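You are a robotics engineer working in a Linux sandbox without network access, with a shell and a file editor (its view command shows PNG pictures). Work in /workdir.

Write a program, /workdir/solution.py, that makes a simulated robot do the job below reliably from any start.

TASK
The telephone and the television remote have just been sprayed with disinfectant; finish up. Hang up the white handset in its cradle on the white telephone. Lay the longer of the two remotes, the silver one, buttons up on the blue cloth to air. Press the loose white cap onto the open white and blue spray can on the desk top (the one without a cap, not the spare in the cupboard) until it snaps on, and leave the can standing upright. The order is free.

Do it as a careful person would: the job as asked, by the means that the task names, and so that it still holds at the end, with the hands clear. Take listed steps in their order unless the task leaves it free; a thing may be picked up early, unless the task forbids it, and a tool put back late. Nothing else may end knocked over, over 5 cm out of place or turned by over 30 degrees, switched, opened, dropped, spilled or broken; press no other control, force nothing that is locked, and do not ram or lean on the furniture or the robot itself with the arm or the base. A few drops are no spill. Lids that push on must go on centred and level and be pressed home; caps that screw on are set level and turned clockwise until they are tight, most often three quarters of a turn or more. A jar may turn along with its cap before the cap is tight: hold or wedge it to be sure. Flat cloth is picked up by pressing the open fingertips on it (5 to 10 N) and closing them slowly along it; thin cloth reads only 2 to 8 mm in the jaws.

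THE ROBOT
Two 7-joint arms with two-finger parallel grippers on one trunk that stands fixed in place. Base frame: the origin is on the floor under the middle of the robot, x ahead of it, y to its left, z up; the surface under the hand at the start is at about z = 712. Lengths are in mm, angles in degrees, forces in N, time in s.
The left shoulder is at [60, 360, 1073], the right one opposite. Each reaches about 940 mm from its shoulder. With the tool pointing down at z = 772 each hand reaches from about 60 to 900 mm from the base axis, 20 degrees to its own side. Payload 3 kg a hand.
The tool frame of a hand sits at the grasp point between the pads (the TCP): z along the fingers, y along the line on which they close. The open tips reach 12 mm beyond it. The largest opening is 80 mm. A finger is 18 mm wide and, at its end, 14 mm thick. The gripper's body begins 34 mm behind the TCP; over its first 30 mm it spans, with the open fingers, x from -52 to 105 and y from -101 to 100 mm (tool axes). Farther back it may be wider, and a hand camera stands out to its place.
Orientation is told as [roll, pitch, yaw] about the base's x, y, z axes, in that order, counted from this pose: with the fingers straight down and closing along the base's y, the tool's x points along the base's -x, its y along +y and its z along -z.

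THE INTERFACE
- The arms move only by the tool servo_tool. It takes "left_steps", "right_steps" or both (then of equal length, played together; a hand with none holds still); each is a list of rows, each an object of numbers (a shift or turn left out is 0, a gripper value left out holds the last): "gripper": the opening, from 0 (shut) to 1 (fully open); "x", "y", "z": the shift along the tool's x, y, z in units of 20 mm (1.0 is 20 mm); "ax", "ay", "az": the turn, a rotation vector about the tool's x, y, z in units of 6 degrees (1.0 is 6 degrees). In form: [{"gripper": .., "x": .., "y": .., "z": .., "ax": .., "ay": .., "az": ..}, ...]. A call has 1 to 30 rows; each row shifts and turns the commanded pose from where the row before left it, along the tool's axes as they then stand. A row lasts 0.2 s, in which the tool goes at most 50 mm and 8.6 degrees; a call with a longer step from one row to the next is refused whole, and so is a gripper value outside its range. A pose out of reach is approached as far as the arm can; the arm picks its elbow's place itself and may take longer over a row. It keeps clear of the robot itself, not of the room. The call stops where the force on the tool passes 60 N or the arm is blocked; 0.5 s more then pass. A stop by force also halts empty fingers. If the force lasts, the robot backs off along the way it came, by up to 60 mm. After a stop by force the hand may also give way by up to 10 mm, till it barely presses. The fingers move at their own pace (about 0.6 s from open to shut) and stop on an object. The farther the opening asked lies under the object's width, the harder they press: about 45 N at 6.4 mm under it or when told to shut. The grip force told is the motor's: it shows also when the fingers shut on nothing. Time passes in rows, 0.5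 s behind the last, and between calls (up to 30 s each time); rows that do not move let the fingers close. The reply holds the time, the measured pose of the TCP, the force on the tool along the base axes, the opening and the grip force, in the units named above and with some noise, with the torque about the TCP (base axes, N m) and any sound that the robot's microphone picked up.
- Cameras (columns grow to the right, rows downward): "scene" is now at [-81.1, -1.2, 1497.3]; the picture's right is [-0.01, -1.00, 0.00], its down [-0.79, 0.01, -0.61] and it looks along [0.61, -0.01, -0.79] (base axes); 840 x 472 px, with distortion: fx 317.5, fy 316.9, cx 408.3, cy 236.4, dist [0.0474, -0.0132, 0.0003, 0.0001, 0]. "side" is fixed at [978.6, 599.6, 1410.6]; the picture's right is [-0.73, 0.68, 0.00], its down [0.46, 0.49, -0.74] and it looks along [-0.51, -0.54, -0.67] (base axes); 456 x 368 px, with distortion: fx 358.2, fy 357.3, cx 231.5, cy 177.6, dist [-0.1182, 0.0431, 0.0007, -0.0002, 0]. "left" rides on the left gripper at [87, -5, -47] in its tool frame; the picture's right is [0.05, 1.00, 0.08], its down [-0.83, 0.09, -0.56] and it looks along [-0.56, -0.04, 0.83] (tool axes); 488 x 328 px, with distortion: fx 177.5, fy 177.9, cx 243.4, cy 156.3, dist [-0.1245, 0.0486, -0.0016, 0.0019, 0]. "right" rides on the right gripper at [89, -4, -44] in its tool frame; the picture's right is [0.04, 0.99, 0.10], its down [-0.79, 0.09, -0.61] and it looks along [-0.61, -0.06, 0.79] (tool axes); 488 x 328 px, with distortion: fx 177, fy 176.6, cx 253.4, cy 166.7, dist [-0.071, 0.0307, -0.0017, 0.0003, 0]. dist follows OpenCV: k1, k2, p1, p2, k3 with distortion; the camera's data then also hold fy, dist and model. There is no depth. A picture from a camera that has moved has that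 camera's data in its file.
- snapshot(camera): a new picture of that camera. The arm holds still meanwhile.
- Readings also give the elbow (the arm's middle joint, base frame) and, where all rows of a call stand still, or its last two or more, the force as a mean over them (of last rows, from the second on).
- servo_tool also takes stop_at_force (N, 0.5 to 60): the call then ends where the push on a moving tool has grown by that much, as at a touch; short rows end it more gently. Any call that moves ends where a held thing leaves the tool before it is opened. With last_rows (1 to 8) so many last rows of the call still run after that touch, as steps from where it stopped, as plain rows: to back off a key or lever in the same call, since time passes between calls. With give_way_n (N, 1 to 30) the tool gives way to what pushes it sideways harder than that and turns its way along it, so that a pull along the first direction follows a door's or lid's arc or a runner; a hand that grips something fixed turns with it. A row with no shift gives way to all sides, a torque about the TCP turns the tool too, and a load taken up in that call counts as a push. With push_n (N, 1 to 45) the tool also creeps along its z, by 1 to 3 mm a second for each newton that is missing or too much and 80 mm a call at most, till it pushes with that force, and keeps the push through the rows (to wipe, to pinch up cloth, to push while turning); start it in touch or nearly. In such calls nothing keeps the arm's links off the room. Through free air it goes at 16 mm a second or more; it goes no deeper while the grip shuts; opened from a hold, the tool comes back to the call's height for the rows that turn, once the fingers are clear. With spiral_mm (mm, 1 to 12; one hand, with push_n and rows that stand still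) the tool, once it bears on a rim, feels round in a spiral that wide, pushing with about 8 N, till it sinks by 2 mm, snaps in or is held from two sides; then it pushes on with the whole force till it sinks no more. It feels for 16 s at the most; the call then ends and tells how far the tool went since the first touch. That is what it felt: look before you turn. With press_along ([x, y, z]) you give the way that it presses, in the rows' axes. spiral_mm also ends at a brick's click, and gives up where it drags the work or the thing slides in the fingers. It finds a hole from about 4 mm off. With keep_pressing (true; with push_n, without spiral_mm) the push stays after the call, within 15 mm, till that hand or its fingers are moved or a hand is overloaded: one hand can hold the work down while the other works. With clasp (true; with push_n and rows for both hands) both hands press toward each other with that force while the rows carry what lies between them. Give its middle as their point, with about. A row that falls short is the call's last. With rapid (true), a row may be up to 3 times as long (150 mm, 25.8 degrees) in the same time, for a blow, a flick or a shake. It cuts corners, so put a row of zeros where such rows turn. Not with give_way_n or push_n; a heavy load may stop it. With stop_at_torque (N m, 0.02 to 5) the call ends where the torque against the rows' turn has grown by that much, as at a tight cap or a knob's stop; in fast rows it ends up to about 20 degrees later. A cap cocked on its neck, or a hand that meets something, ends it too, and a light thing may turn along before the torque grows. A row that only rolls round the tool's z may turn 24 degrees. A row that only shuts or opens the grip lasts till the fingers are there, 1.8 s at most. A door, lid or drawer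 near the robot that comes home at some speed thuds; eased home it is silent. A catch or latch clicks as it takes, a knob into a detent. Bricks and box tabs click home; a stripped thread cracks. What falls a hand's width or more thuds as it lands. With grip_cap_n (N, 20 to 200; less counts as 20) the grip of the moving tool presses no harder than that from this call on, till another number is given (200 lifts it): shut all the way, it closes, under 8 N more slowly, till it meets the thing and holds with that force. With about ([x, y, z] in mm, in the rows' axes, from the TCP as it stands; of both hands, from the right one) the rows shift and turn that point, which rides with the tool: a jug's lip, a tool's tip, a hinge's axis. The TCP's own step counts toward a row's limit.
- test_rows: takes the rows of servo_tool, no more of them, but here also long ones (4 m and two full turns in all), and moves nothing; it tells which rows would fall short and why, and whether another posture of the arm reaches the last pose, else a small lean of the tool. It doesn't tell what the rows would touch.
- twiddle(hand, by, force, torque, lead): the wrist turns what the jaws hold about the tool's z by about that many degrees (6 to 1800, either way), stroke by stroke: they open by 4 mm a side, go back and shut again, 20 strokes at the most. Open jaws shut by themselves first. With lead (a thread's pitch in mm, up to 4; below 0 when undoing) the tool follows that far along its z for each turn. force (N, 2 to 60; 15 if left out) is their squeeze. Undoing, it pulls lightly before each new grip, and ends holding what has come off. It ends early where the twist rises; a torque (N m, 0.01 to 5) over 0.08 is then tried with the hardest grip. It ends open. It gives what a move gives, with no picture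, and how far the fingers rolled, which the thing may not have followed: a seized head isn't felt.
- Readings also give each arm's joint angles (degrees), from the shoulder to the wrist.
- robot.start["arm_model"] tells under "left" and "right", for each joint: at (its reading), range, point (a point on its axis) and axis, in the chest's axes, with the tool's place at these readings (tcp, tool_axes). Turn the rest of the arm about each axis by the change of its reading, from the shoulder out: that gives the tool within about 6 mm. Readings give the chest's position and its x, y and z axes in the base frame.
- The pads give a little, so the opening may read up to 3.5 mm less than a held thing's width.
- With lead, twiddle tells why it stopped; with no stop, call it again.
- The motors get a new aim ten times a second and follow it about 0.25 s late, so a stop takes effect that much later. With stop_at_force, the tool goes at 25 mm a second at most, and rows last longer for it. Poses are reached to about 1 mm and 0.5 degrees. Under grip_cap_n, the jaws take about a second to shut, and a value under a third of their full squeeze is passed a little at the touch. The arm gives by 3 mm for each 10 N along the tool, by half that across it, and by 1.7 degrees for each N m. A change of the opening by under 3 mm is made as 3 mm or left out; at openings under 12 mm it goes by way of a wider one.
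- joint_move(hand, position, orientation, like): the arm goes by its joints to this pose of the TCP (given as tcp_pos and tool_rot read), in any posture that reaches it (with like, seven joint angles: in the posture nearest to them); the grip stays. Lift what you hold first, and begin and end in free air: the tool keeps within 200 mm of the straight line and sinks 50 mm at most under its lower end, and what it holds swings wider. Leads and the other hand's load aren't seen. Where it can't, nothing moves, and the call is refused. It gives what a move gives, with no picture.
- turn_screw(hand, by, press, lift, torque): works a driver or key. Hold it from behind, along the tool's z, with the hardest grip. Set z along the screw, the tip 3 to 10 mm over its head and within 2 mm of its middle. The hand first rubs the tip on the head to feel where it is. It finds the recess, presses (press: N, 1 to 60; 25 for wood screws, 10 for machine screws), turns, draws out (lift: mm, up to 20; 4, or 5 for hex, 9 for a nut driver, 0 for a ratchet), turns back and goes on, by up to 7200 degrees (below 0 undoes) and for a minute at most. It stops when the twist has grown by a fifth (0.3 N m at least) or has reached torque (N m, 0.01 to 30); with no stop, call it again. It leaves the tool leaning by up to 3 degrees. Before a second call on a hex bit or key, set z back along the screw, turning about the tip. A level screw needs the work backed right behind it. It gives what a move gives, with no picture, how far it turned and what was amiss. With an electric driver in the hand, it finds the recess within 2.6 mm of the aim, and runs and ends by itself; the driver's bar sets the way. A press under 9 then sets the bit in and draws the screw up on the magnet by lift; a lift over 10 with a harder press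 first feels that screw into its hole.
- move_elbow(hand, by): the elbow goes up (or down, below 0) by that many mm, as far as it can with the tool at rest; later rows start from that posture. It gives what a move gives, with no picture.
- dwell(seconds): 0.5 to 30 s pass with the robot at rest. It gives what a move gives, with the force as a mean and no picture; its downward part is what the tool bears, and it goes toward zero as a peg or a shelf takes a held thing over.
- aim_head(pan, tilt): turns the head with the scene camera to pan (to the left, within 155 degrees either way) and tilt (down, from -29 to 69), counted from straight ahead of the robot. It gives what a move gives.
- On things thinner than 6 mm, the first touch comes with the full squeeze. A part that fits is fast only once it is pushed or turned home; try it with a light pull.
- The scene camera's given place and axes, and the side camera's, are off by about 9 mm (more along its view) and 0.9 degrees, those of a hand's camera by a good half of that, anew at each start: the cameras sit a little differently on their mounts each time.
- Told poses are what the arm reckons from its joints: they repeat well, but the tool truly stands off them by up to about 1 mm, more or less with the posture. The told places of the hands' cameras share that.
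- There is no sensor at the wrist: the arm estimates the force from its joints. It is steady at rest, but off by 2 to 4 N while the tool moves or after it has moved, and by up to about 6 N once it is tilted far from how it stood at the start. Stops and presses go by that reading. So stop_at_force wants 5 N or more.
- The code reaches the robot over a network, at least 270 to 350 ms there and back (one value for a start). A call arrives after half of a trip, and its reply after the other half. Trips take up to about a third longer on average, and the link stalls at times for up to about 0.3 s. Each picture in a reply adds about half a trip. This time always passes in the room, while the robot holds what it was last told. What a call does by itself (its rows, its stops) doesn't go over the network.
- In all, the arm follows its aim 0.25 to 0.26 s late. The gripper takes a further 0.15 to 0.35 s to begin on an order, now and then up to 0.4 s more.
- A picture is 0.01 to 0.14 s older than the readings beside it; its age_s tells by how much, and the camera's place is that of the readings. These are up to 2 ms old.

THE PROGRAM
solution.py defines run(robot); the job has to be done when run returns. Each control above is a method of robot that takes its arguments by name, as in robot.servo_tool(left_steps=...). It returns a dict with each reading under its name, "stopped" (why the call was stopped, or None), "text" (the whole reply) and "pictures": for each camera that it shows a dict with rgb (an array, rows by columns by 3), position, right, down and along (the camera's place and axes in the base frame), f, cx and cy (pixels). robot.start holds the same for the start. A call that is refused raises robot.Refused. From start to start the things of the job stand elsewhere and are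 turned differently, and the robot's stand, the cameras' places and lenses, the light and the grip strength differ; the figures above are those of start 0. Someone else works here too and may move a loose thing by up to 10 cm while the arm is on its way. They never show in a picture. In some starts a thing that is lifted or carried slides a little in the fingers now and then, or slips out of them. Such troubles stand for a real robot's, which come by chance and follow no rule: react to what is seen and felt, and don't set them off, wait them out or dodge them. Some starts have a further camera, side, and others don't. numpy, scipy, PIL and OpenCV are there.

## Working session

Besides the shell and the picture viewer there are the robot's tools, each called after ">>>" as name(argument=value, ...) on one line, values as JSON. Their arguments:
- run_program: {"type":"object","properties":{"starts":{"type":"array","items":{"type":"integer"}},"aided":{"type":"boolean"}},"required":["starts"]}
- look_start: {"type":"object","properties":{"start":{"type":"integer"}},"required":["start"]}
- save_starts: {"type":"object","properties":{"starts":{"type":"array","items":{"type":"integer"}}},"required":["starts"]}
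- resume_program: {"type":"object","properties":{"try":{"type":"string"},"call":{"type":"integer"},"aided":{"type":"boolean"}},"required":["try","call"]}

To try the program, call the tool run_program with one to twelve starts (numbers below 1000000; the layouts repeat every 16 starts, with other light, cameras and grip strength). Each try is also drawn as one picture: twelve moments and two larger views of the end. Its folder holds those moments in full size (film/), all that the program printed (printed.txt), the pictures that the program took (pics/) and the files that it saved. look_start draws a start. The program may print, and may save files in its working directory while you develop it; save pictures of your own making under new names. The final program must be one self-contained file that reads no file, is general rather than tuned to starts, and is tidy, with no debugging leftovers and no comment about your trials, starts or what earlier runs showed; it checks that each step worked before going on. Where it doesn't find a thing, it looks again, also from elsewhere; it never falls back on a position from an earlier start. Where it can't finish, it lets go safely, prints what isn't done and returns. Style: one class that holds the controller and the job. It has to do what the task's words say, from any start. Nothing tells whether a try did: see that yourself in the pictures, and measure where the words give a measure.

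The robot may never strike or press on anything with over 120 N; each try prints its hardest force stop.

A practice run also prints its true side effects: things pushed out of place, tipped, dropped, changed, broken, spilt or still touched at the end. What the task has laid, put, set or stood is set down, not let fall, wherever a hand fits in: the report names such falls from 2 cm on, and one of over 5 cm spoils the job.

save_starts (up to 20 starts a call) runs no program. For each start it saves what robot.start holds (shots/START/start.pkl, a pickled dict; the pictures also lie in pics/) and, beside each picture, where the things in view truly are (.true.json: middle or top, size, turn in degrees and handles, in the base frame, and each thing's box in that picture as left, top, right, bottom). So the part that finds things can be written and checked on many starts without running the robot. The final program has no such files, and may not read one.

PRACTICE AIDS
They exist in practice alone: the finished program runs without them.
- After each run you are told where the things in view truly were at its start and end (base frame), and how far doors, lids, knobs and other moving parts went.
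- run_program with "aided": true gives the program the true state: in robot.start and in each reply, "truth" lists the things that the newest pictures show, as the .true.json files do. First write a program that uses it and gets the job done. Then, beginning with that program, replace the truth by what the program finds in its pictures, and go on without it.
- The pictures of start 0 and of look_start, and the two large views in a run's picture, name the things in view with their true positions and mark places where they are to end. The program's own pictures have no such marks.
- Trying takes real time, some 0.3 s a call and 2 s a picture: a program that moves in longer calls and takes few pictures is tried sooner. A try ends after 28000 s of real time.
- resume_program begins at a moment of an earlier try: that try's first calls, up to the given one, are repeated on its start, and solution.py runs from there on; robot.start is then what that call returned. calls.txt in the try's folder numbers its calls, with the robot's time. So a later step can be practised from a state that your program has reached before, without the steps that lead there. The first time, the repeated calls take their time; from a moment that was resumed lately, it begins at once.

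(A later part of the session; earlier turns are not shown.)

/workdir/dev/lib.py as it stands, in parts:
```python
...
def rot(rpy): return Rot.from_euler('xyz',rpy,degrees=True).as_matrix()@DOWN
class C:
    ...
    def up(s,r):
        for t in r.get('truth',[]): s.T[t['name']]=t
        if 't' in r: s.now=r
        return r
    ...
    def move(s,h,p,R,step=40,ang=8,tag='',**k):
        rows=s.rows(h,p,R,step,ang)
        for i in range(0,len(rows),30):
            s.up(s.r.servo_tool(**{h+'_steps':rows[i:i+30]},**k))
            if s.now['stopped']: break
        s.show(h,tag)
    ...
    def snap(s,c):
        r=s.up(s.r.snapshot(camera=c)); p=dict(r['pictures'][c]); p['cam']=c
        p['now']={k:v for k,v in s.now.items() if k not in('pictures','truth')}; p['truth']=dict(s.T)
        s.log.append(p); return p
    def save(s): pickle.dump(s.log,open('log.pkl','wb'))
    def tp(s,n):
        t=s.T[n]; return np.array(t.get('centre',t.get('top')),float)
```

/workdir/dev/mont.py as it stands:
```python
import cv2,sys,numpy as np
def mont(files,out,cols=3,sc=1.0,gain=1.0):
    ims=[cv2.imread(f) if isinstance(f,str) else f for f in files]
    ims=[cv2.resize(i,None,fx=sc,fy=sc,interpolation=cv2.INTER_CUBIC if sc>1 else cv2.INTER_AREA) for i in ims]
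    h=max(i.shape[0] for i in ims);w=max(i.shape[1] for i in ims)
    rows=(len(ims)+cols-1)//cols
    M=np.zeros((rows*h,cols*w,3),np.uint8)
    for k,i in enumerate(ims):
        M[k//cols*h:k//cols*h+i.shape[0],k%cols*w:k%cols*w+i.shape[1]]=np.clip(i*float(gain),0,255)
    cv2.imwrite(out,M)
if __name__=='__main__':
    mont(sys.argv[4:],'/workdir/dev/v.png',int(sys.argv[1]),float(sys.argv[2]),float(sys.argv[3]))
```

>>> run_program(starts=[16,32,48,10,26,42], aided=true)

```text
start 16: the program ran to its end; ended at 127 s after 91 calls; force stops 0; side effects: none; picture: runs/007_start16/film.png
truly, at the start (base frame, mm): telephone handset middle [572.0, 95.0, 733.0], turned -55.0 degrees; telephone cradle top [665.0, 323.0, 744.0], turned -91.0 degrees; television remote middle [349.0, -193.0, 723.0], turned 175.0 degrees; blue screen cloth middle [379.0, 176.0, 715.0], its own corners [[455.0, 250.0, 716.0], [309.0, 252.0, 715.0], [307.0, 107.0, 715.0], [451.0, 105.0, 715.0]], 100% lying open; disinfectant spray can middle [635.0, -61.0, 792.0], turned -64.0 degrees; disinfectant spray button middle [635.0, -61.0, 881.0], slid to -0.0 (shut 0.0, open 2.0); green fogger cap middle [439.0, 17.0, 838.0], turned -122.0 degrees; order sheet middle [575.0, -309.0, 712.0], its own corners [[675.0, -175.0, 712.0], [471.0, -179.0, 712.0], [475.0, -443.0, 712.0], [680.0, -439.0, 712.0]], 100% lying open; black cleaner cap middle [424.0, -404.0, 869.0], turned 174.0 degrees; green fogger can middle [439.0, 17.0, 774.0], turned -122.0 degrees; television remote last channel button middle [406.0, -198.0, 735.0], slid to -0.0 (shut 0.0, open 1.0); telephone redial key middle [615.0, 261.0, 746.0], slid to -0.0 (shut 0.0, open 2.0); television remote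 number zero button middle [385.0, -196.0, 735.0], slid to -0.0 (shut 0.0, open 1.0); telephone flash key middle [615.0, 231.0, 746.0], slid to -0.0 (shut 0.0, open 2.0); telephone star key middle [642.0, 265.0, 746.0], slid to -0.0 (shut 0.0, open 2.0); card case lid middle [429.0, -298.0, 722.0], turned to -0.0 degrees (shut 0.0, open 115.0)
truly, at the end (base frame, mm): telephone handset middle [666.0, 323.0, 765.0], turned -91.0 degrees; telephone cradle top [665.0, 323.0, 744.0], turned -91.0 degrees; television remote middle [393.0, 160.0, 728.0], turned 178.0 degrees; blue screen cloth middle [388.0, 159.0, 715.0], its own corners [[476.0, 218.0, 716.0], [333.0, 245.0, 715.0], [304.0, 105.0, 715.0], [446.0, 76.0, 715.0]], 100% lying open; disinfectant spray can middle [639.0, -59.0, 792.0], turned -64.0 degrees; telephone number seven key middle [661.0, 265.0, 746.0], slid to -0.0 (shut 0.0, open 2.0); telephone number four key middle [680.0, 265.0, 746.0], slid to -0.0 (shut 0.0, open 2.0); telephone star key middle [642.0, 265.0, 746.0], slid to -0.0 (shut 0.0, open 2.0); telephone number one key middle [699.0, 264.0, 746.0], slid to -0.0 (shut 0.0, open 2.0); telephone number eight key middle [660.0, 245.0, 746.0], slid to -0.0 (shut 0.0, open 2.0); telephone redial key middle [615.0, 261.0, 746.0], slid to -0.0 (shut 0.0, open 2.0); telephone number five key middle [679.0, 245.0, 746.0], slid to -0.0 (shut 0.0, open 2.0); telephone number zero key middle [641.0, 246.0, 746.0], slid to -0.0 (shut 0.0, open 2.0); hook switch middle [731.0, 322.0, 740.0], slid to 4.7 (shut 0.0, open 5.0); telephone number two key middle [698.0, 245.0, 746.0], slid to -0.0 (shut 0.0, open 2.0); telephone middle [661.0, 280.0, 732.0], turned -91.0 degrees
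truly, parts that move: disinfectant spray button slides from 0 (shut) to 2 (open) mm: -0 at the start, -0 to -0 on the way, -0 at the end; television remote last channel button slides from 0 (shut) to 1 (open) mm: -0 at the start, -0 to -0 on the way, -0 at the end; telephone redial key slides from 0 (shut) to 2 (open) mm: -0 at the start, -0 to -0 on the way, -0 at the end; television remote number zero button slides from 0 (shut) to 1 (open) mm: -0 at the start, -0 to -0 on the way, -0 at the end; telephone flash key slides from 0 (shut) to 2 (open) mm: -0 at the start, -0 to -0 on the way, -0 at the end; telephone star key slides from 0 (shut) to 2 (open) mm: -0 at the start, -0 to -0 on the way, -0 at the end; card case lid turns from 0 (shut) to 115 (open) degrees: -0 at the start, -0 to -0 on the way, -0 at the end; stereo power button slides from 0 (shut) to 2 (open) mm: -0 at the start, -0 to -0 on the way, -0 at the end

start 32: the program ran to its end; ended at 127 s after 90 calls; force stops 0; side effects: none; picture: runs/007_start32/film.png
truly, at the start (base frame, mm): telephone handset middle [573.0, 95.0, 733.0], turned -55.0 degrees; telephone cradle top [665.0, 323.0, 744.0], turned -91.0 degrees; television remote middle [349.0, -193.0, 723.0], turned 175.0 degrees; blue screen cloth middle [379.0, 176.0, 715.0], its own corners [[455.0, 250.0, 716.0], [309.0, 251.0, 715.0], [307.0, 107.0, 715.0], [451.0, 105.0, 715.0]], 100% lying open; disinfectant spray can middle [635.0, -61.0, 792.0], turned -64.0 degrees; disinfectant spray button middle [635.0, -61.0, 881.0], slid to -0.0 (shut 0.0, open 2.0); green fogger cap middle [440.0, 17.0, 838.0], turned -122.0 degrees; black cleaner cap middle [424.0, -405.0, 869.0], turned 174.0 degrees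; order sheet middle [575.0, -309.0, 712.0], its own corners [[675.0, -175.0, 712.0], [471.0, -179.0, 712.0], [475.0, -444.0, 712.0], [680.0, -440.0, 712.0]], 100% lying open; television remote last channel button middle [405.0, -198.0, 735.0], slid to -0.0 (shut 0.0, open 1.0); green fogger can middle [440.0, 17.0, 774.0], turned -122.0 degrees; telephone redial key middle [615.0, 261.0, 746.0], slid to -0.0 (shut 0.0, open 2.0); telephone star key middle [642.0, 265.0, 746.0], slid to -0.0 (shut 0.0, open 2.0); telephone flash key middle [615.0, 231.0, 746.0], slid to -0.0 (shut 0.0, open 2.0); telephone number zero key middle [642.0, 245.0, 746.0], slid to -0.0 (shut 0.0, open 2.0); telephone number seven key middle [661.0, 265.0, 746.0], slid to -0.0 (shut 0.0, open 2.0)
truly, at the end (base frame, mm): telephone handset middle [666.0, 322.0, 765.0], turned -91.0 degrees; telephone cradle top [665.0, 323.0, 744.0], turned -91.0 degrees; television remote middle [381.0, 160.0, 727.0], turned 171.0 degrees; blue screen cloth middle [384.0, 164.0, 715.0], its own corners [[469.0, 227.0, 715.0], [325.0, 247.0, 715.0], [303.0, 107.0, 715.0], [445.0, 85.0, 715.0]], 100% lying open; disinfectant spray can middle [638.0, -60.0, 792.0], turned -64.0 degrees; telephone number seven key middle [661.0, 265.0, 746.0], slid to -0.0 (shut 0.0, open 2.0); telephone number four key middle [680.0, 264.0, 746.0], slid to -0.0 (shut 0.0, open 2.0); telephone star key middle [642.0, 265.0, 746.0], slid to -0.0 (shut 0.0, open 2.0); telephone number one key middle [699.0, 264.0, 746.0], slid to -0.0 (shut 0.0, open 2.0); telephone number eight key middle [661.0, 245.0, 746.0], slid to -0.0 (shut 0.0, open 2.0); telephone redial key middle [615.0, 261.0, 746.0], slid to -0.0 (shut 0.0,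 open 2.0); telephone number five key middle [680.0, 245.0, 746.0], slid to -0.0 (shut 0.0, open 2.0); telephone number zero key middle [642.0, 245.0, 746.0], slid to -0.0 (shut 0.0, open 2.0); hook switch middle [731.0, 322.0, 740.0], slid to 4.7 (shut 0.0, open 5.0); telephone number two key middle [699.0, 244.0, 746.0], slid to -0.0 (shut 0.0, open 2.0); telephone middle [661.0, 279.0, 732.0], turned -91.0 degrees
truly, parts that move: disinfectant spray button slides from 0 (shut) to 2 (open) mm: -0 at the start, -0 to -0 on the way, -0 at the end; television remote last channel button slides from 0 (shut) to 1 (open) mm: -0 at the start, -0 to -0 on the way, -0 at the end; telephone redial key slides from 0 (shut) to 2 (open) mm: -0 at the start, -0 to -0 on the way, -0 at the end; telephone star key slides from 0 (shut) to 2 (open) mm: -0 at the start, -0 to -0 on the way, -0 at the end; telephone flash key slides from 0 (shut) to 2 (open) mm: -0 at the start, -0 to -0 on the way, -0 at the end; telephone number zero key slides from 0 (shut) to 2 (open) mm: -0 at the start, -0 to -0 on the way, -0 at the end; telephone number seven key slides from 0 (shut) to 2 (open) mm: -0 at the start, -0 to -0 on the way, -0 at the end; stereo power button slides from 0 (shut) to 2 (open) mm: -0 at the start, -0 to -0 on the way, -0 at the end

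start 48: the program ran to its end; ended at 129 s after 89 calls; force stops 0; side effects: none; picture: runs/007_start48/film.png
truly, at the start (base frame, mm): telephone handset middle [573.0, 95.0, 733.0], turned -55.0 degrees; telephone cradle top [665.0, 323.0, 744.0], turned -91.0 degrees; television remote middle [349.0, -193.0, 723.0], turned 175.0 degrees; blue screen cloth middle [379.0, 176.0, 715.0], its own corners [[455.0, 250.0, 716.0], [309.0, 251.0, 715.0], [307.0, 107.0, 715.0], [451.0, 105.0, 715.0]], 100% lying open; disinfectant spray can middle [635.0, -61.0, 792.0], turned -64.0 degrees; disinfectant spray button middle [635.0, -61.0, 881.0], slid to -0.0 (shut 0.0, open 2.0); telephone redial key middle [615.0, 261.0, 746.0], slid to -0.0 (shut 0.0, open 2.0); telephone flash key middle [615.0, 231.0, 746.0], slid to -0.0 (shut 0.0, open 2.0); telephone star key middle [642.0, 265.0, 746.0], slid to -0.0 (shut 0.0, open 2.0); telephone number zero key middle [642.0, 245.0, 746.0], slid to -0.0 (shut 0.0, open 2.0); telephone number seven key middle [661.0, 265.0, 746.0], slid to -0.0 (shut 0.0, open 2.0); telephone hash key middle [641.0, 226.0, 746.0], slid to -0.0 (shut 0.0, open 2.0); telephone number eight key middle [661.0, 245.0, 746.0], slid to -0.0 (shut 0.0, open 2.0); telephone number nine key middle [660.0, 226.0, 746.0], slid to -0.0 (shut 0.0, open 2.0); telephone number four key middle [680.0, 264.0, 746.0], slid to -0.0 (shut 0.0, open 2.0); telephone number five key middle [680.0, 245.0, 746.0], slid to -0.0 (shut 0.0, open 2.0)
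truly, at the end (base frame, mm): telephone handset middle [665.0, 323.0, 765.0], turned -90.0 degrees; telephone cradle top [665.0, 323.0, 744.0], turned -91.0 degrees; television remote middle [389.0, 162.0, 728.0], turned 177.0 degrees; blue screen cloth middle [386.0, 159.0, 715.0], its own corners [[474.0, 221.0, 716.0], [330.0, 247.0, 715.0], [302.0, 103.0, 715.0], [446.0, 78.0, 715.0]], 100% lying open; disinfectant spray can middle [635.0, -61.0, 792.0], turned -64.0 degrees; telephone number seven key middle [661.0, 265.0, 746.0], slid to -0.0 (shut 0.0, open 2.0); telephone number four key middle [680.0, 264.0, 746.0], slid to -0.0 (shut 0.0, open 2.0); telephone star key middle [642.0, 265.0, 746.0], slid to -0.0 (shut 0.0, open 2.0); telephone number one key middle [699.0, 264.0, 746.0], slid to -0.0 (shut 0.0, open 2.0); telephone number eight key middle [661.0, 245.0, 746.0], slid to -0.0 (shut 0.0, open 2.0); telephone redial key middle [615.0, 261.0, 746.0], slid to -0.0 (shut 0.0, open 2.0); telephone number five key middle [680.0, 245.0, 746.0], slid to -0.0 (shut 0.0, open 2.0); telephone number zero key middle [642.0, 245.0, 746.0], slid to -0.0 (shut 0.0, open 2.0); hook switch middle [731.0, 322.0, 740.0], slid to 4.7 (shut 0.0, open 5.0); telephone number two key middle [699.0, 244.0, 746.0], slid to -0.0 (shut 0.0, open 2.0); telephone middle [661.0, 279.0, 732.0], turned -91.0 degrees
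truly, parts that move: disinfectant spray button slides from 0 (shut) to 2 (open) mm: -0 at the start, -0 to -0 on the way, -0 at the end; telephone redial key slides from 0 (shut) to 2 (open) mm: -0 at the start, -0 to -0 on the way, -0 at the end; telephone flash key slides from 0 (shut) to 2 (open) mm: -0 at the start, -0 to -0 on the way, -0 at the end; telephone star key slides from 0 (shut) to 2 (open) mm: -0 at the start, -0 to -0 on the way, -0 at the end; telephone number zero key slides from 0 (shut) to 2 (open) mm: -0 at the start, -0 to -0 on the way, -0 at the end; telephone number seven key slides from 0 (shut) to 2 (open) mm: -0 at the start, -0 to -0 on the way, -0 at the end; telephone hash key slides from 0 (shut) to 2 (open) mm: -0 at the start, -0 to -0 on the way, -0 at the end; telephone number eight key slides from 0 (shut) to 2 (open) mm: -0 at the start, -0 to -0 on the way, -0 at the end

start 10: the program ran to its end; ended at 123 s after 88 calls; force stops 0; side effects: none; picture: runs/007_start10/film.png
truly, at the start (base frame, mm): telephone handset middle [659.0, 146.0, 748.0], turned -61.0 degrees; telephone cradle top [667.0, 356.0, 759.0], turned -88.0 degrees; television remote middle [368.0, -198.0, 738.0], turned 177.0 degrees; blue screen cloth middle [381.0, 192.0, 730.0], its own corners [[455.0, 272.0, 730.0], [306.0, 266.0, 729.0], [312.0, 118.0, 729.0], [459.0, 123.0, 729.0]], 100% lying open; disinfectant spray can middle [623.0, -30.0, 808.0], turned -158.0 degrees; disinfectant spray button middle [623.0, -30.0, 899.0], slid to -0.0 (shut 0.0, open 2.0); green fogger cap middle [438.0, 43.0, 855.0], turned -117.0 degrees; coiled handset cord middle [514.0, 216.0, 738.0]; telephone redial key middle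 [619.0, 291.0, 761.0], slid to -0.0 (shut 0.0, open 2.0); telephone flash key middle [620.0, 260.0, 761.0], slid to -0.0 (shut 0.0, open 2.0); telephone star key middle [646.0, 296.0, 761.0], slid to -0.0 (shut 0.0, open 2.0); telephone number zero key middle [647.0, 276.0, 761.0], slid to -0.0 (shut 0.0, open 2.0); green fogger can middle [438.0, 43.0, 790.0], turned -117.0 degrees; telephone hash key middle [647.0, 256.0, 761.0], slid to -0.0 (shut 0.0, open 2.0); telephone number seven key middle [666.0, 297.0, 761.0], slid to -0.0 (shut 0.0, open 2.0); telephone number eight key middle [666.0, 277.0, 761.0], slid to -0.0 (shut 0.0, open 2.0)
truly, at the end (base frame, mm): telephone handset middle [668.0, 356.0, 781.0], turned -88.0 degrees; telephone cradle top [667.0, 356.0, 759.0], turned -88.0 degrees; television remote middle [382.0, 192.0, 742.0], turned -180.0 degrees; blue screen cloth middle [381.0, 192.0, 729.0], its own corners [[455.0, 271.0, 730.0], [306.0, 265.0, 729.0], [312.0, 118.0, 729.0], [459.0, 124.0, 729.0]], 100% lying open; disinfectant spray can middle [624.0, -30.0, 808.0], turned -158.0 degrees; telephone number seven key middle [666.0, 297.0, 761.0], slid to -0.0 (shut 0.0, open 2.0); telephone number four key middle [685.0, 297.0, 761.0], slid to -0.0 (shut 0.0, open 2.0); telephone star key middle [646.0, 296.0, 761.0], slid to -0.0 (shut 0.0, open 2.0); telephone number one key middle [704.0, 298.0, 761.0], slid to -0.0 (shut 0.0, open 2.0); telephone number eight key middle [666.0, 277.0, 761.0], slid to -0.0 (shut 0.0, open 2.0); telephone number five key middle [686.0, 277.0, 761.0], slid to -0.0 (shut 0.0, open 2.0); telephone redial key middle [619.0, 291.0, 761.0], slid to -0.0 (shut 0.0, open 2.0); telephone number zero key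 middle [647.0, 276.0, 761.0], slid to -0.0 (shut 0.0, open 2.0); hook switch middle [735.0, 359.0, 756.0], slid to 4.8 (shut 0.0, open 5.0); telephone number two key middle [705.0, 278.0, 761.0], slid to -0.0 (shut 0.0, open 2.0); telephone middle [665.0, 312.0, 747.0], turned -88.0 degrees
truly, parts that move: disinfectant spray button slides from 0 (shut) to 2 (open) mm: -0 at the start, -0 to -0 on the way, -0 at the end; telephone redial key slides from 0 (shut) to 2 (open) mm: -0 at the start, -0 to -0 on the way, -0 at the end; telephone flash key slides from 0 (shut) to 2 (open) mm: -0 at the start, -0 to -0 on the way, -0 at the end; telephone star key slides from 0 (shut) to 2 (open) mm: -0 at the start, -0 to -0 on the way, -0 at the end; telephone number zero key slides from 0 (shut) to 2 (open) mm: -0 at the start, -0 to -0 on the way, -0 at the end; telephone hash key slides from 0 (shut) to 2 (open) mm: -0 at the start, -0 to -0 on the way, -0 at the end; telephone number seven key slides from 0 (shut) to 2 (open) mm: -0 at the start, -0 to -0 on the way, -0 at the end; telephone number eight key slides from 0 (shut) to 2 (open) mm: -0 at the start, -0 to -0 on the way, -0 at the end

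start 26: the program ran to its end; ended at 131 s after 91 calls; force stops 0; side effects: none; picture: runs/007_start26/film.png
truly, at the start (base frame, mm): telephone handset middle [659.0, 146.0, 748.0], turned -61.0 degrees; telephone cradle top [667.0, 356.0, 759.0], turned -88.0 degrees; television remote middle [368.0, -198.0, 738.0], turned 177.0 degrees; blue screen cloth middle [381.0, 192.0, 730.0], its own corners [[455.0, 272.0, 730.0], [306.0, 266.0, 729.0], [312.0, 118.0, 729.0], [459.0, 123.0, 729.0]], 100% lying open; disinfectant spray can middle [623.0, -30.0, 808.0], turned -158.0 degrees; disinfectant spray button middle [623.0, -30.0, 899.0], slid to -0.0 (shut 0.0, open 2.0); black cleaner cap middle [456.0, -400.0, 887.0], turned 177.0 degrees; telephone redial key middle [619.0, 291.0, 761.0], slid to -0.0 (shut 0.0, open 2.0); telephone flash key middle [620.0, 260.0, 761.0], slid to -0.0 (shut 0.0, open 2.0); telephone star key middle [646.0, 296.0, 761.0], slid to -0.0 (shut 0.0, open 2.0); telephone number zero key middle [647.0, 276.0, 761.0], slid to -0.0 (shut 0.0, open 2.0); telephone number seven key middle [666.0, 297.0, 761.0], slid to -0.0 (shut 0.0, open 2.0); telephone hash key middle [647.0, 256.0, 761.0], slid to -0.0 (shut 0.0, open 2.0); telephone number eight key middle [666.0, 277.0, 761.0], slid to -0.0 (shut 0.0, open 2.0); telephone number nine key middle [667.0, 257.0, 761.0], slid to -0.0 (shut 0.0, open 2.0); telephone number four key middle [685.0, 297.0, 761.0], slid to -0.0 (shut 0.0, open 2.0)
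truly, at the end (base frame, mm): telephone handset middle [667.0, 357.0, 781.0], turned -88.0 degrees; telephone cradle top [667.0, 356.0, 759.0], turned -88.0 degrees; television remote middle [381.0, 193.0, 742.0], turned -179.0 degrees; blue screen cloth middle [381.0, 192.0, 730.0], its own corners [[455.0, 271.0, 730.0], [306.0, 265.0, 729.0], [312.0, 118.0, 729.0], [459.0, 124.0, 729.0]], 100% lying open; disinfectant spray can middle [627.0, -27.0, 808.0], turned -158.0 degrees; telephone number seven key middle [666.0, 297.0, 761.0], slid to -0.0 (shut 0.0, open 2.0); telephone number four key middle [685.0, 297.0, 761.0], slid to -0.0 (shut 0.0, open 2.0); telephone star key middle [646.0, 296.0, 761.0], slid to -0.0 (shut 0.0, open 2.0); telephone number one key middle [704.0, 298.0, 761.0], slid to -0.0 (shut 0.0, open 2.0); telephone number eight key middle [666.0, 277.0, 761.0], slid to -0.0 (shut 0.0, open 2.0); telephone number five key middle [686.0, 277.0, 761.0], slid to -0.0 (shut 0.0, open 2.0); telephone redial key middle [619.0, 291.0, 761.0], slid to -0.0 (shut 0.0, open 2.0); telephone number zero key middle [647.0, 276.0, 761.0], slid to -0.0 (shut 0.0, open 2.0); hook switch middle [735.0, 359.0, 756.0], slid to 4.8 (shut 0.0, open 5.0); telephone number two key middle [705.0, 278.0, 761.0], slid to -0.0 (shut 0.0, open 2.0); telephone middle [665.0, 312.0, 747.0], turned -88.0 degrees
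truly, parts that move: disinfectant spray button slides from 0 (shut) to 2 (open) mm: -0 at the start, -0 to -0 on the way, -0 at the end; telephone redial key slides from 0 (shut) to 2 (open) mm: -0 at the start, -0 to -0 on the way, -0 at the end; telephone flash key slides from 0 (shut) to 2 (open) mm: -0 at the start, -0 to -0 on the way, -0 at the end; telephone star key slides from 0 (shut) to 2 (open) mm: -0 at the start, -0 to -0 on the way, -0 at the end; telephone number zero key slides from 0 (shut) to 2 (open) mm: -0 at the start, -0 to -0 on the way, -0 at the end; telephone number seven key slides from 0 (shut) to 2 (open) mm: -0 at the start, -0 to -0 on the way, -0 at the end; telephone hash key slides from 0 (shut) to 2 (open) mm: -0 at the start, -0 to -0 on the way, -0 at the end; telephone number eight key slides from 0 (shut) to 2 (open) mm: -0 at the start, -0 to -0 on the way, -0 at the end

start 42: the program ran to its end; ended at 155 s after 107 calls; force stops 0; side effects: none; picture: runs/007_start42/film.png
truly, at the start (base frame, mm): telephone handset middle [659.0, 146.0, 748.0], turned -61.0 degrees; telephone cradle top [667.0, 356.0, 759.0], turned -88.0 degrees; television remote middle [368.0, -198.0, 738.0], turned 177.0 degrees; blue screen cloth middle [381.0, 192.0, 730.0], its own corners [[455.0, 272.0, 730.0], [306.0, 266.0, 729.0], [312.0, 118.0, 729.0], [459.0, 123.0, 729.0]], 100% lying open; disinfectant spray can middle [623.0, -30.0, 808.0], turned -158.0 degrees; disinfectant spray button middle [623.0, -30.0, 899.0], slid to -0.0 (shut 0.0, open 2.0); green fogger cap middle [438.0, 43.0, 855.0], turned -117.0 degrees; telephone redial key middle [619.0, 291.0, 761.0], slid to -0.0 (shut 0.0, open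 2.0); telephone star key middle [646.0, 296.0, 761.0], slid to -0.0 (shut 0.0, open 2.0); telephone number zero key middle [647.0, 276.0, 761.0], slid to -0.0 (shut 0.0, open 2.0); green fogger can middle [438.0, 43.0, 790.0], turned -117.0 degrees; telephone number seven key middle [666.0, 297.0, 761.0], slid to -0.0 (shut 0.0, open 2.0); telephone flash key middle [620.0, 260.0, 761.0], slid to -0.0 (shut 0.0, open 2.0); telephone number eight key middle [666.0, 277.0, 761.0], slid to -0.0 (shut 0.0, open 2.0); telephone hash key middle [647.0, 256.0, 761.0], slid to -0.0 (shut 0.0, open 2.0); telephone number four key middle [685.0, 297.0, 761.0], slid to -0.0 (shut 0.0, open 2.0)
truly, at the end (base frame, mm): telephone handset middle [668.0, 357.0, 781.0], turned -88.0 degrees; telephone cradle top [667.0, 356.0, 759.0], turned -88.0 degrees; television remote middle [381.0, 192.0, 742.0], turned -180.0 degrees; blue screen cloth middle [381.0, 192.0, 730.0], its own corners [[455.0, 271.0, 730.0], [306.0, 265.0, 729.0], [312.0, 118.0, 729.0], [459.0, 123.0, 729.0]], 100% lying open; disinfectant spray can middle [626.0, -28.0, 808.0], turned -158.0 degrees; telephone number seven key middle [666.0, 297.0, 761.0], slid to -0.0 (shut 0.0, open 2.0); telephone number four key middle [685.0, 297.0, 761.0], slid to -0.0 (shut 0.0, open 2.0); telephone star key middle [646.0, 296.0, 761.0], slid to -0.0 (shut 0.0, open 2.0); telephone number one key middle [704.0, 298.0, 761.0], slid to -0.0 (shut 0.0, open 2.0); telephone number eight key middle [666.0, 277.0, 761.0], slid to -0.0 (shut 0.0, open 2.0); telephone redial key middle [619.0, 291.0, 761.0], slid to -0.0 (shut 0.0, open 2.0); telephone number five key middle [686.0, 277.0, 761.0], slid to -0.0 (shut 0.0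, open 2.0); telephone number zero key middle [647.0, 276.0, 761.0], slid to -0.0 (shut 0.0, open 2.0); hook switch middle [735.0, 359.0, 756.0], slid to 4.8 (shut 0.0, open 5.0); telephone number two key middle [705.0, 278.0, 761.0], slid to -0.0 (shut 0.0, open 2.0); telephone middle [665.0, 312.0, 747.0], turned -88.0 degrees
truly, parts that move: disinfectant spray button slides from 0 (shut) to 2 (open) mm: -0 at the start, -0 to -0 on the way, -0 at the end; telephone redial key slides from 0 (shut) to 2 (open) mm: -0 at the start, -0 to -0 on the way, -0 at the end; telephone star key slides from 0 (shut) to 2 (open) mm: -0 at the start, -0 to -0 on the way, -0 at the end; telephone number zero key slides from 0 (shut) to 2 (open) mm: -0 at the start, -0 to -0 on the way, -0 at the end; telephone number seven key slides from 0 (shut) to 2 (open) mm: -0 at the start, -0 to -0 on the way, -0 at the end; telephone flash key slides from 0 (shut) to 2 (open) mm: -0 at the start, -0 to -0 on the way, -0 at the end; telephone number eight key slides from 0 (shut) to 2 (open) mm: -0 at the start, -0 to -0 on the way, -0 at the end; telephone hash key slides from 0 (shut) to 2 (open) mm: -0 at the start, -0 to -0 on the way, -0 at the end
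```

```bash
cd /workdir; for d in $(ls -d runs/* | tail -6); do echo == $d; grep -E "MOVED|in hand|heard" $d/out.txt | sed 's/stopped in row.*as was asked; the commanded pose.\{0,6\}/TOUCH/' | cut -c1-230; done
```

```text
== runs/007_start10
18.6 grip [332.  59. 754.] w 54.2   in hand [0. 0. 5.] tilt 0
22.2 lift [333.  59. 967.] w 54.2   in hand [ 1. -1.  6.] tilt 0
26.6 carry [622. -32. 964.] w 54.2   in hand [ 1. -0.  5.] tilt 0
28.5 above [624. -29. 939.] w 54.2   in hand [ 1. -0.  5.] tilt 0
34.0 set [624. -30. 898.] w 54.2 TOUCH in hand [ 1. -0.  6.] tilt 0
push 20 [-3.6, -2.0, 17.9] [624.2, -29.3, 896.5] {'heard': 'snap'}
40.6 open [625. -29. 896.] w 68.2   in hand [ 1. -1.  5.] tilt 0
58.2 grip [ 368. -198.  742.] w 47.6   in hand [-0. -0.  4.] tilt 0
61.9 lift [ 369. -199.  966.] w 47.6   in hand [ 1. -0.  5.] tilt 1
67.1 carry [382. 191. 965.] w 47.6   in hand [ 0. -0.  5.] tilt 0
70.8 above [382. 192. 791.] w 47.6   in hand [ 1. -0.  4.] tilt 0
76.7 set [382. 193. 747.] w 47.6 TOUCH in hand [ 0. -1.  5.] tilt 0
78.4 open [382. 192. 745.] w 67.5   in hand [ 0. -0.  3.] tilt 0
102.1 grip [659. 147. 756.] w 38.8   in hand [ 1. -1.  8.] tilt 0
105.7 lift [661. 145. 966.] w 38.8   in hand [1. 0. 8.] tilt 0
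109.3 carry [668. 356. 966.] w 38.8   in hand [2. 1. 8.] tilt 0
112.4 above [668. 356. 833.] w 38.8   in hand [1. 1. 8.] tilt 0
118.0 set [668. 356. 789.] w 38.8 TOUCH {'heard': 'click'} in hand [0. 0. 8.] tilt 0
119.7 open [668. 356. 789.] w 67.9   in hand [0. 0. 8.] tilt 0
== runs/007_start16
18.7 grip [326.  40. 739.] w 53.3   in hand [-0. -1.  5.] tilt 0
22.2 lift [325.  39. 952.] w 53.3   in hand [ 0. -0.  5.] tilt 0
26.9 carry [636. -60. 952.] w 53.3   in hand [ 1. -0.  5.] tilt 0
28.5 above [636. -61. 923.] w 53.3   in hand [ 0. -1.  6.] tilt 0
33.9 set [636. -60. 879.] w 53.3 TOUCH in hand [-0. -0.  5.] tilt 0
push 38 [-7.6, -4.0, 36.0] [637.8, -58.8, 877.7] {'heard': 'snap'}
45.2 open [639. -59. 877.] w 68.2   in hand [ 0. -0.  4.] tilt 0
63.6 grip [ 348. -193.  727.] w 46.6   in hand [-1. -0.  4.] tilt 0
67.2 lift [ 350. -193.  951.] w 46.6   in hand [-0.  0.  4.] tilt 0
72.3 carry [379. 176. 954.] w 46.6   in hand [-1. -1.  5.] tilt 1
76.0 above [379. 176. 776.] w 46.6   in hand [-0.  0.  4.] tilt 0
80.9 set [380. 176. 745.] w 46.6 TOUCH in hand [-0. -0.  4.] tilt 1
82.8 open [379. 176. 744.] w 67.7   in hand [3. 0. 9.] tilt 7
105.9 grip [572.  96. 742.] w 37.6   in hand [ 0. -1.  9.] tilt 0
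109.4 lift [572.  94. 952.] w 37.6   in hand [-0. -0.  9.] tilt 0 MOVED television remote [376. 176. 735.]->[393. 160. 728.] yaw 178.0 tilt 0 MOVED blue screen cloth [379. 176. 715.]->[388. 159. 715.] yaw None tilt None
113.2 carry [664. 324. 951.] w 37.6   in hand [-0.  0.  8.] tilt 1
116.2 above [665. 323. 818.] w 37.6   in hand [0. 0. 8.] tilt 1
122.0 set [666. 323. 774.] w 37.6 TOUCH {'heard': 'click'} in hand [-0.  0.  9.] tilt 0
123.9 open [666. 323. 774.] w 67.7   in hand [-0.  0.  9.] tilt 0
== runs/007_start26
20.3 grip [332.  59. 754.] w 54.4   in hand [ 0. -0.  5.] tilt 0
23.8 lift [332.  59. 966.] w 54.4   in hand [ 0. -0.  6.] tilt 0
28.2 carry [623. -31. 966.] w 54.4   in hand [ 0. -0.  6.] tilt 0
29.9 above [623. -29. 939.] w 54.4   in hand [ 0. -1.  6.] tilt 0
35.3 set [623. -29. 898.] w 54.4 TOUCH in hand [-1.  0.  6.] tilt 0
push 38 [-3.9, -0.1, 35.4] [625.8, -27.7, 896.5] {'heard': 'snap'}
46.4 open [627. -27. 896.] w 68.3   in hand [0. 0. 5.] tilt 0
63.8 grip [ 368. -198.  742.] w 47.6   in hand [-0.  0.  4.] tilt 0
67.5 lift [ 368. -198.  966.] w 47.6   in hand [ 0. -0.  4.] tilt 0
72.8 carry [383. 192. 965.] w 47.6   in hand [0. 0. 4.] tilt 1
76.5 above [381. 192. 791.] w 47.6   in hand [-0. -0.  4.] tilt 0
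82.2 set [381. 193. 747.] w 47.6 TOUCH in hand [-0.  0.  5.] tilt 0
84.1 open [380. 192. 746.] w 67.7   in hand [-1.  0.  4.] tilt 0
109.1 grip [659. 146. 756.] w 38.8   in hand [0. 0. 8.] tilt 0
112.6 lift [658. 146. 967.] w 38.8   in hand [0. 0. 8.] tilt 0
116.1 carry [668. 356. 964.] w 38.8   in hand [1. 0. 7.] tilt 0
119.3 above [668. 356. 833.] w 38.8   in hand [-0. -1.  8.] tilt 0
124.9 set [667. 357. 789.] w 38.8 TOUCH {'heard': 'click'} in hand [ 0. -0.  8.] tilt 0
127.8 open [667. 357. 789.] w 67.7   in hand [ 0. -0.  8.] tilt 0
== runs/007_start32
20.0 grip [326.  40. 739.] w 53.2   in hand [-0.  0.  5.] tilt 0
23.4 lift [326.  40. 952.] w 53.2   in hand [-0.  0.  5.] tilt 0
28.1 carry [636. -60. 953.] w 53.2   in hand [-0. -0.  5.] tilt 0
29.8 above [635. -61. 923.] w 53.2   in hand [-0. -0.  5.] tilt 0
35.3 set [635. -60. 879.] w 53.2 TOUCH in hand [-0. -1.  5.] tilt 0
push 32 [-6.7, -2.7, 29.3] [636.7, -59.7, 877.8] {'heard': 'snap'}
44.7 open [638. -60. 878.] w 68.2   in hand [-0. -0.  5.] tilt 0
63.7 grip [ 349. -193.  727.] w 46.4   in hand [0. 0. 4.] tilt 0
67.6 lift [ 349. -193.  952.] w 46.2   in hand [ 3. -0.  9.] tilt 2
72.7 carry [380. 176. 951.] w 46.2   in hand [ 4. -0.  9.] tilt 2
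76.3 above [383. 176. 776.] w 46.1   in hand [ 6. -0. 11.] tilt 3
80.4 set [385. 177. 755.] w 46.1 TOUCH  in hand [ 5.  0. 11.] tilt 2
82.3 open [385. 177. 754.] w 68.1   in hand [10. -1. 19.] tilt 7
106.2 grip [573.  95. 741.] w 37.8   in hand [0. 0. 8.] tilt 0
109.7 lift [573.  95. 952.] w 37.8   in hand [0. 0. 7.] tilt 0 MOVED television remote [375. 176. 735.]->[381. 160. 727.] yaw 171.0 tilt 0 MOVED blue screen cloth [379. 176. 715.]->[384. 164. 715.] yaw None tilt None
113.7 carry [665. 323. 952.] w 37.8   in hand [-0.  0.  8.] tilt 0
116.9 above [665. 322. 818.] w 37.8   in hand [1. 1. 8.] tilt 0
122.5 set [666. 322. 773.] w 37.8 TOUCH {'heard': 'click'} in hand [ 0. -0.  8.] tilt 0
124.4 open [666. 322. 773.] w 67.8   in hand [ 0. -0.  8.] tilt 0
== runs/007_start42
21.0 grip [332.  59. 754.] w 54.2   in hand [0. 0. 5.] tilt 0
24.7 lift [333.  58. 967.] w 54.2   in hand [1. 0. 5.] tilt 0
29.4 carry [622. -29. 965.] w 54.2   in hand [0. 1. 6.] tilt 0
31.4 above [623. -31. 939.] w 54.2   in hand [-0.  0.  5.] tilt 0
37.1 set [623. -30. 898.] w 54.2 TOUCH in hand [0. 0. 6.] tilt 0
push 38 [-7.2, -1.6, 36.1] [625.5, -28.5, 896.6] {'heard': 'snap'}
49.1 open [626. -29. 896.] w 68.2   in hand [1. 1. 5.] tilt 0
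67.7 grip [ 369. -198.  743.] w 47.6   in hand [2. 1. 5.] tilt 0
71.5 lift [ 368. -199.  965.] w 47.6   in hand [1. 1. 5.] tilt 0
77.0 carry [381. 193. 966.] w 47.2   in hand [5. 1. 9.] tilt 2
80.8 above [387. 192. 791.] w 47.2   in hand [ 8.  0. 12.] tilt 2
86.3 set [389. 192. 756.] w 47.2 TOUCH in hand [ 8.  0. 13.] tilt 2
88.3 open [388. 192. 756.] w 68.2   in hand [ 7.  1. 14.] tilt 0
114.3 grip [658. 147. 756.] w 38.6   in hand [0. 0. 8.] tilt 0
116.6 lift [659. 146. 839.] w 0.0 stopped in row 5 (left hand): the held thing left the tool; the commanded pose is now the measured one  in hand [ 2.  1. 91.] tilt 0
133.1 grip [657. 148. 756.] w 38.6   in hand [-0.  0.  8.] tilt 0
136.8 lift [657. 148. 966.] w 38.6   in hand [ 0. -0.  8.] tilt 0
140.3 carry [667. 355. 965.] w 38.6   in hand [-0.  1.  8.] tilt 0
143.7 above [666. 355. 833.] w 38.6   in hand [ 1. -0.  8.] tilt 0
149.4 set [668. 357. 788.] w 38.6 TOUCH {'heard': 'click'} in hand [-0.  0.  8.] tilt 0
151.5 open [668. 357. 788.] w 67.9   in hand [-0.  0.  8.] tilt 0
== runs/007_start48
20.7 grip [326.  41. 739.] w 53.1   in hand [0. 0. 5.] tilt 0
24.3 lift [325.  40. 952.] w 53.1   in hand [0. 1. 4.] tilt 1
29.1 carry [635. -61. 953.] w 53.1   in hand [ 0. -1.  6.] tilt 0
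31.0 above [635. -61. 923.] w 53.1   in hand [-0. -0.  5.] tilt 0
36.6 set [635. -61. 879.] w 53.1 TOUCH in hand [-0. -0.  5.] tilt 0
push 26 [-5.1, -4.4, 24.6] [635.8, -60.0, 878.1] {'heard': 'snap'}
44.8 open [637. -60. 877.] w 68.1   in hand [ 2. -0.  4.] tilt 0
62.7 grip [ 348. -192.  727.] w 46.4   in hand [-1.  0.  4.] tilt 0
66.5 lift [ 349. -193.  951.] w 46.4   in hand [-0. -1.  4.] tilt 0
71.7 carry [379. 177. 952.] w 46.4   in hand [-1. -0.  5.] tilt 1
75.5 above [378. 177. 777.] w 46.4   in hand [-1.  0.  4.] tilt 0
80.3 set [378. 175. 745.] w 46.4 TOUCH in hand [-0. -0.  4.] tilt 0
82.5 open [378. 175. 744.] w 68.4   in hand [ 2. -0.  9.] tilt 7
107.6 grip [573.  95. 741.] w 37.7   in hand [0. 0. 8.] tilt 0
111.1 lift [574.  94. 953.] w 37.7   in hand [ 0. -0.  9.] tilt 0 MOVED television remote [376. 175. 735.]->[389. 162. 728.] yaw 177.0 tilt 0 MOVED blue screen cloth [379. 176. 715.]->[386. 159. 715.] yaw None tilt None
115.1 carry [664. 324. 950.] w 37.7   in hand [-0. -1.  7.] tilt 0
118.3 above [665. 324. 818.] w 37.7   in hand [-0. -2.  8.] tilt 0
124.1 set [665. 324. 773.] w 37.7 TOUCH {'heard': 'click'} in hand [-0. -0.  8.] tilt 0
126.0 open [665. 324. 773.] w 67.9   in hand [-0. -1.  8.] tilt 0
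```

```bash
cd /workdir
cat > solution.py <<'E'
import sys; sys.path.insert(0,'/workdir/dev')
from lib import *
CAP,CAN,HS,CR,RM,CL='white spray cap','disinfectant spray can','telephone handset','telephone cradle','television remote','blue screen cloth'
def run(robot):
    c=C(robot)
    sys.stdout=open('out.txt','w')
    def view(h,p,rpy,tag='survey'):
        c.move(h,p,rot(rpy),step=35,ang=8); c.up(robot.dwell(seconds=0.5)); c.snap(h)['tag']=tag
    try:
        desk=c.T[HS]['foot_top_z'][0]; cl=c.tp(CL)
        park=lambda h,s: c.move(h,[330,s*600,1150],rot([0,0,0]))
        park('left',1);park('right',-1)
        c.up(robot.aim_head(pan=float(np.degrees(np.arctan2(cl[1]-150,cl[0]+200))),tilt=47)); c.up(robot.dwell(seconds=0.5)); c.snap('scene')['tag']='survey'
        mid=np.array([600+(cl[0]-450)*0.4,(cl[1]-150)*0.7,desk+280])
        for h,s in (('left',1),('right',-1)):
            for x,y,yaw,pitch in [(-80,260,0,10),(90,220,-90,25),(70,20,-175,35),(-120,20,-60,0)]:
                view(h,mid+[x,s*y,0],[0,pitch,s*yaw])
            for n in ((HS,CR) if h=='left' else (CAN,CAP,RM)):
                if n not in c.T: p=cl+[-50,-140,0]
                else: p=c.tp(n)
                d=p[:2]-[60,s*360]; r=np.linalg.norm(d); yaw=np.degrees(np.arctan2(d[1],d[0]))
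                q=np.array([60,s*360])+d/r*min(r,770)
                view(h,[q[0],q[1],desk+245],[0,0,yaw],n)
            park(h,s)
        c.save()
        robot.aim_head(pan=150,tilt=-29); robot.snapshot(camera='scene')
    finally: c.save(); sys.stdout.flush()
E
```

```text
(no output)
```

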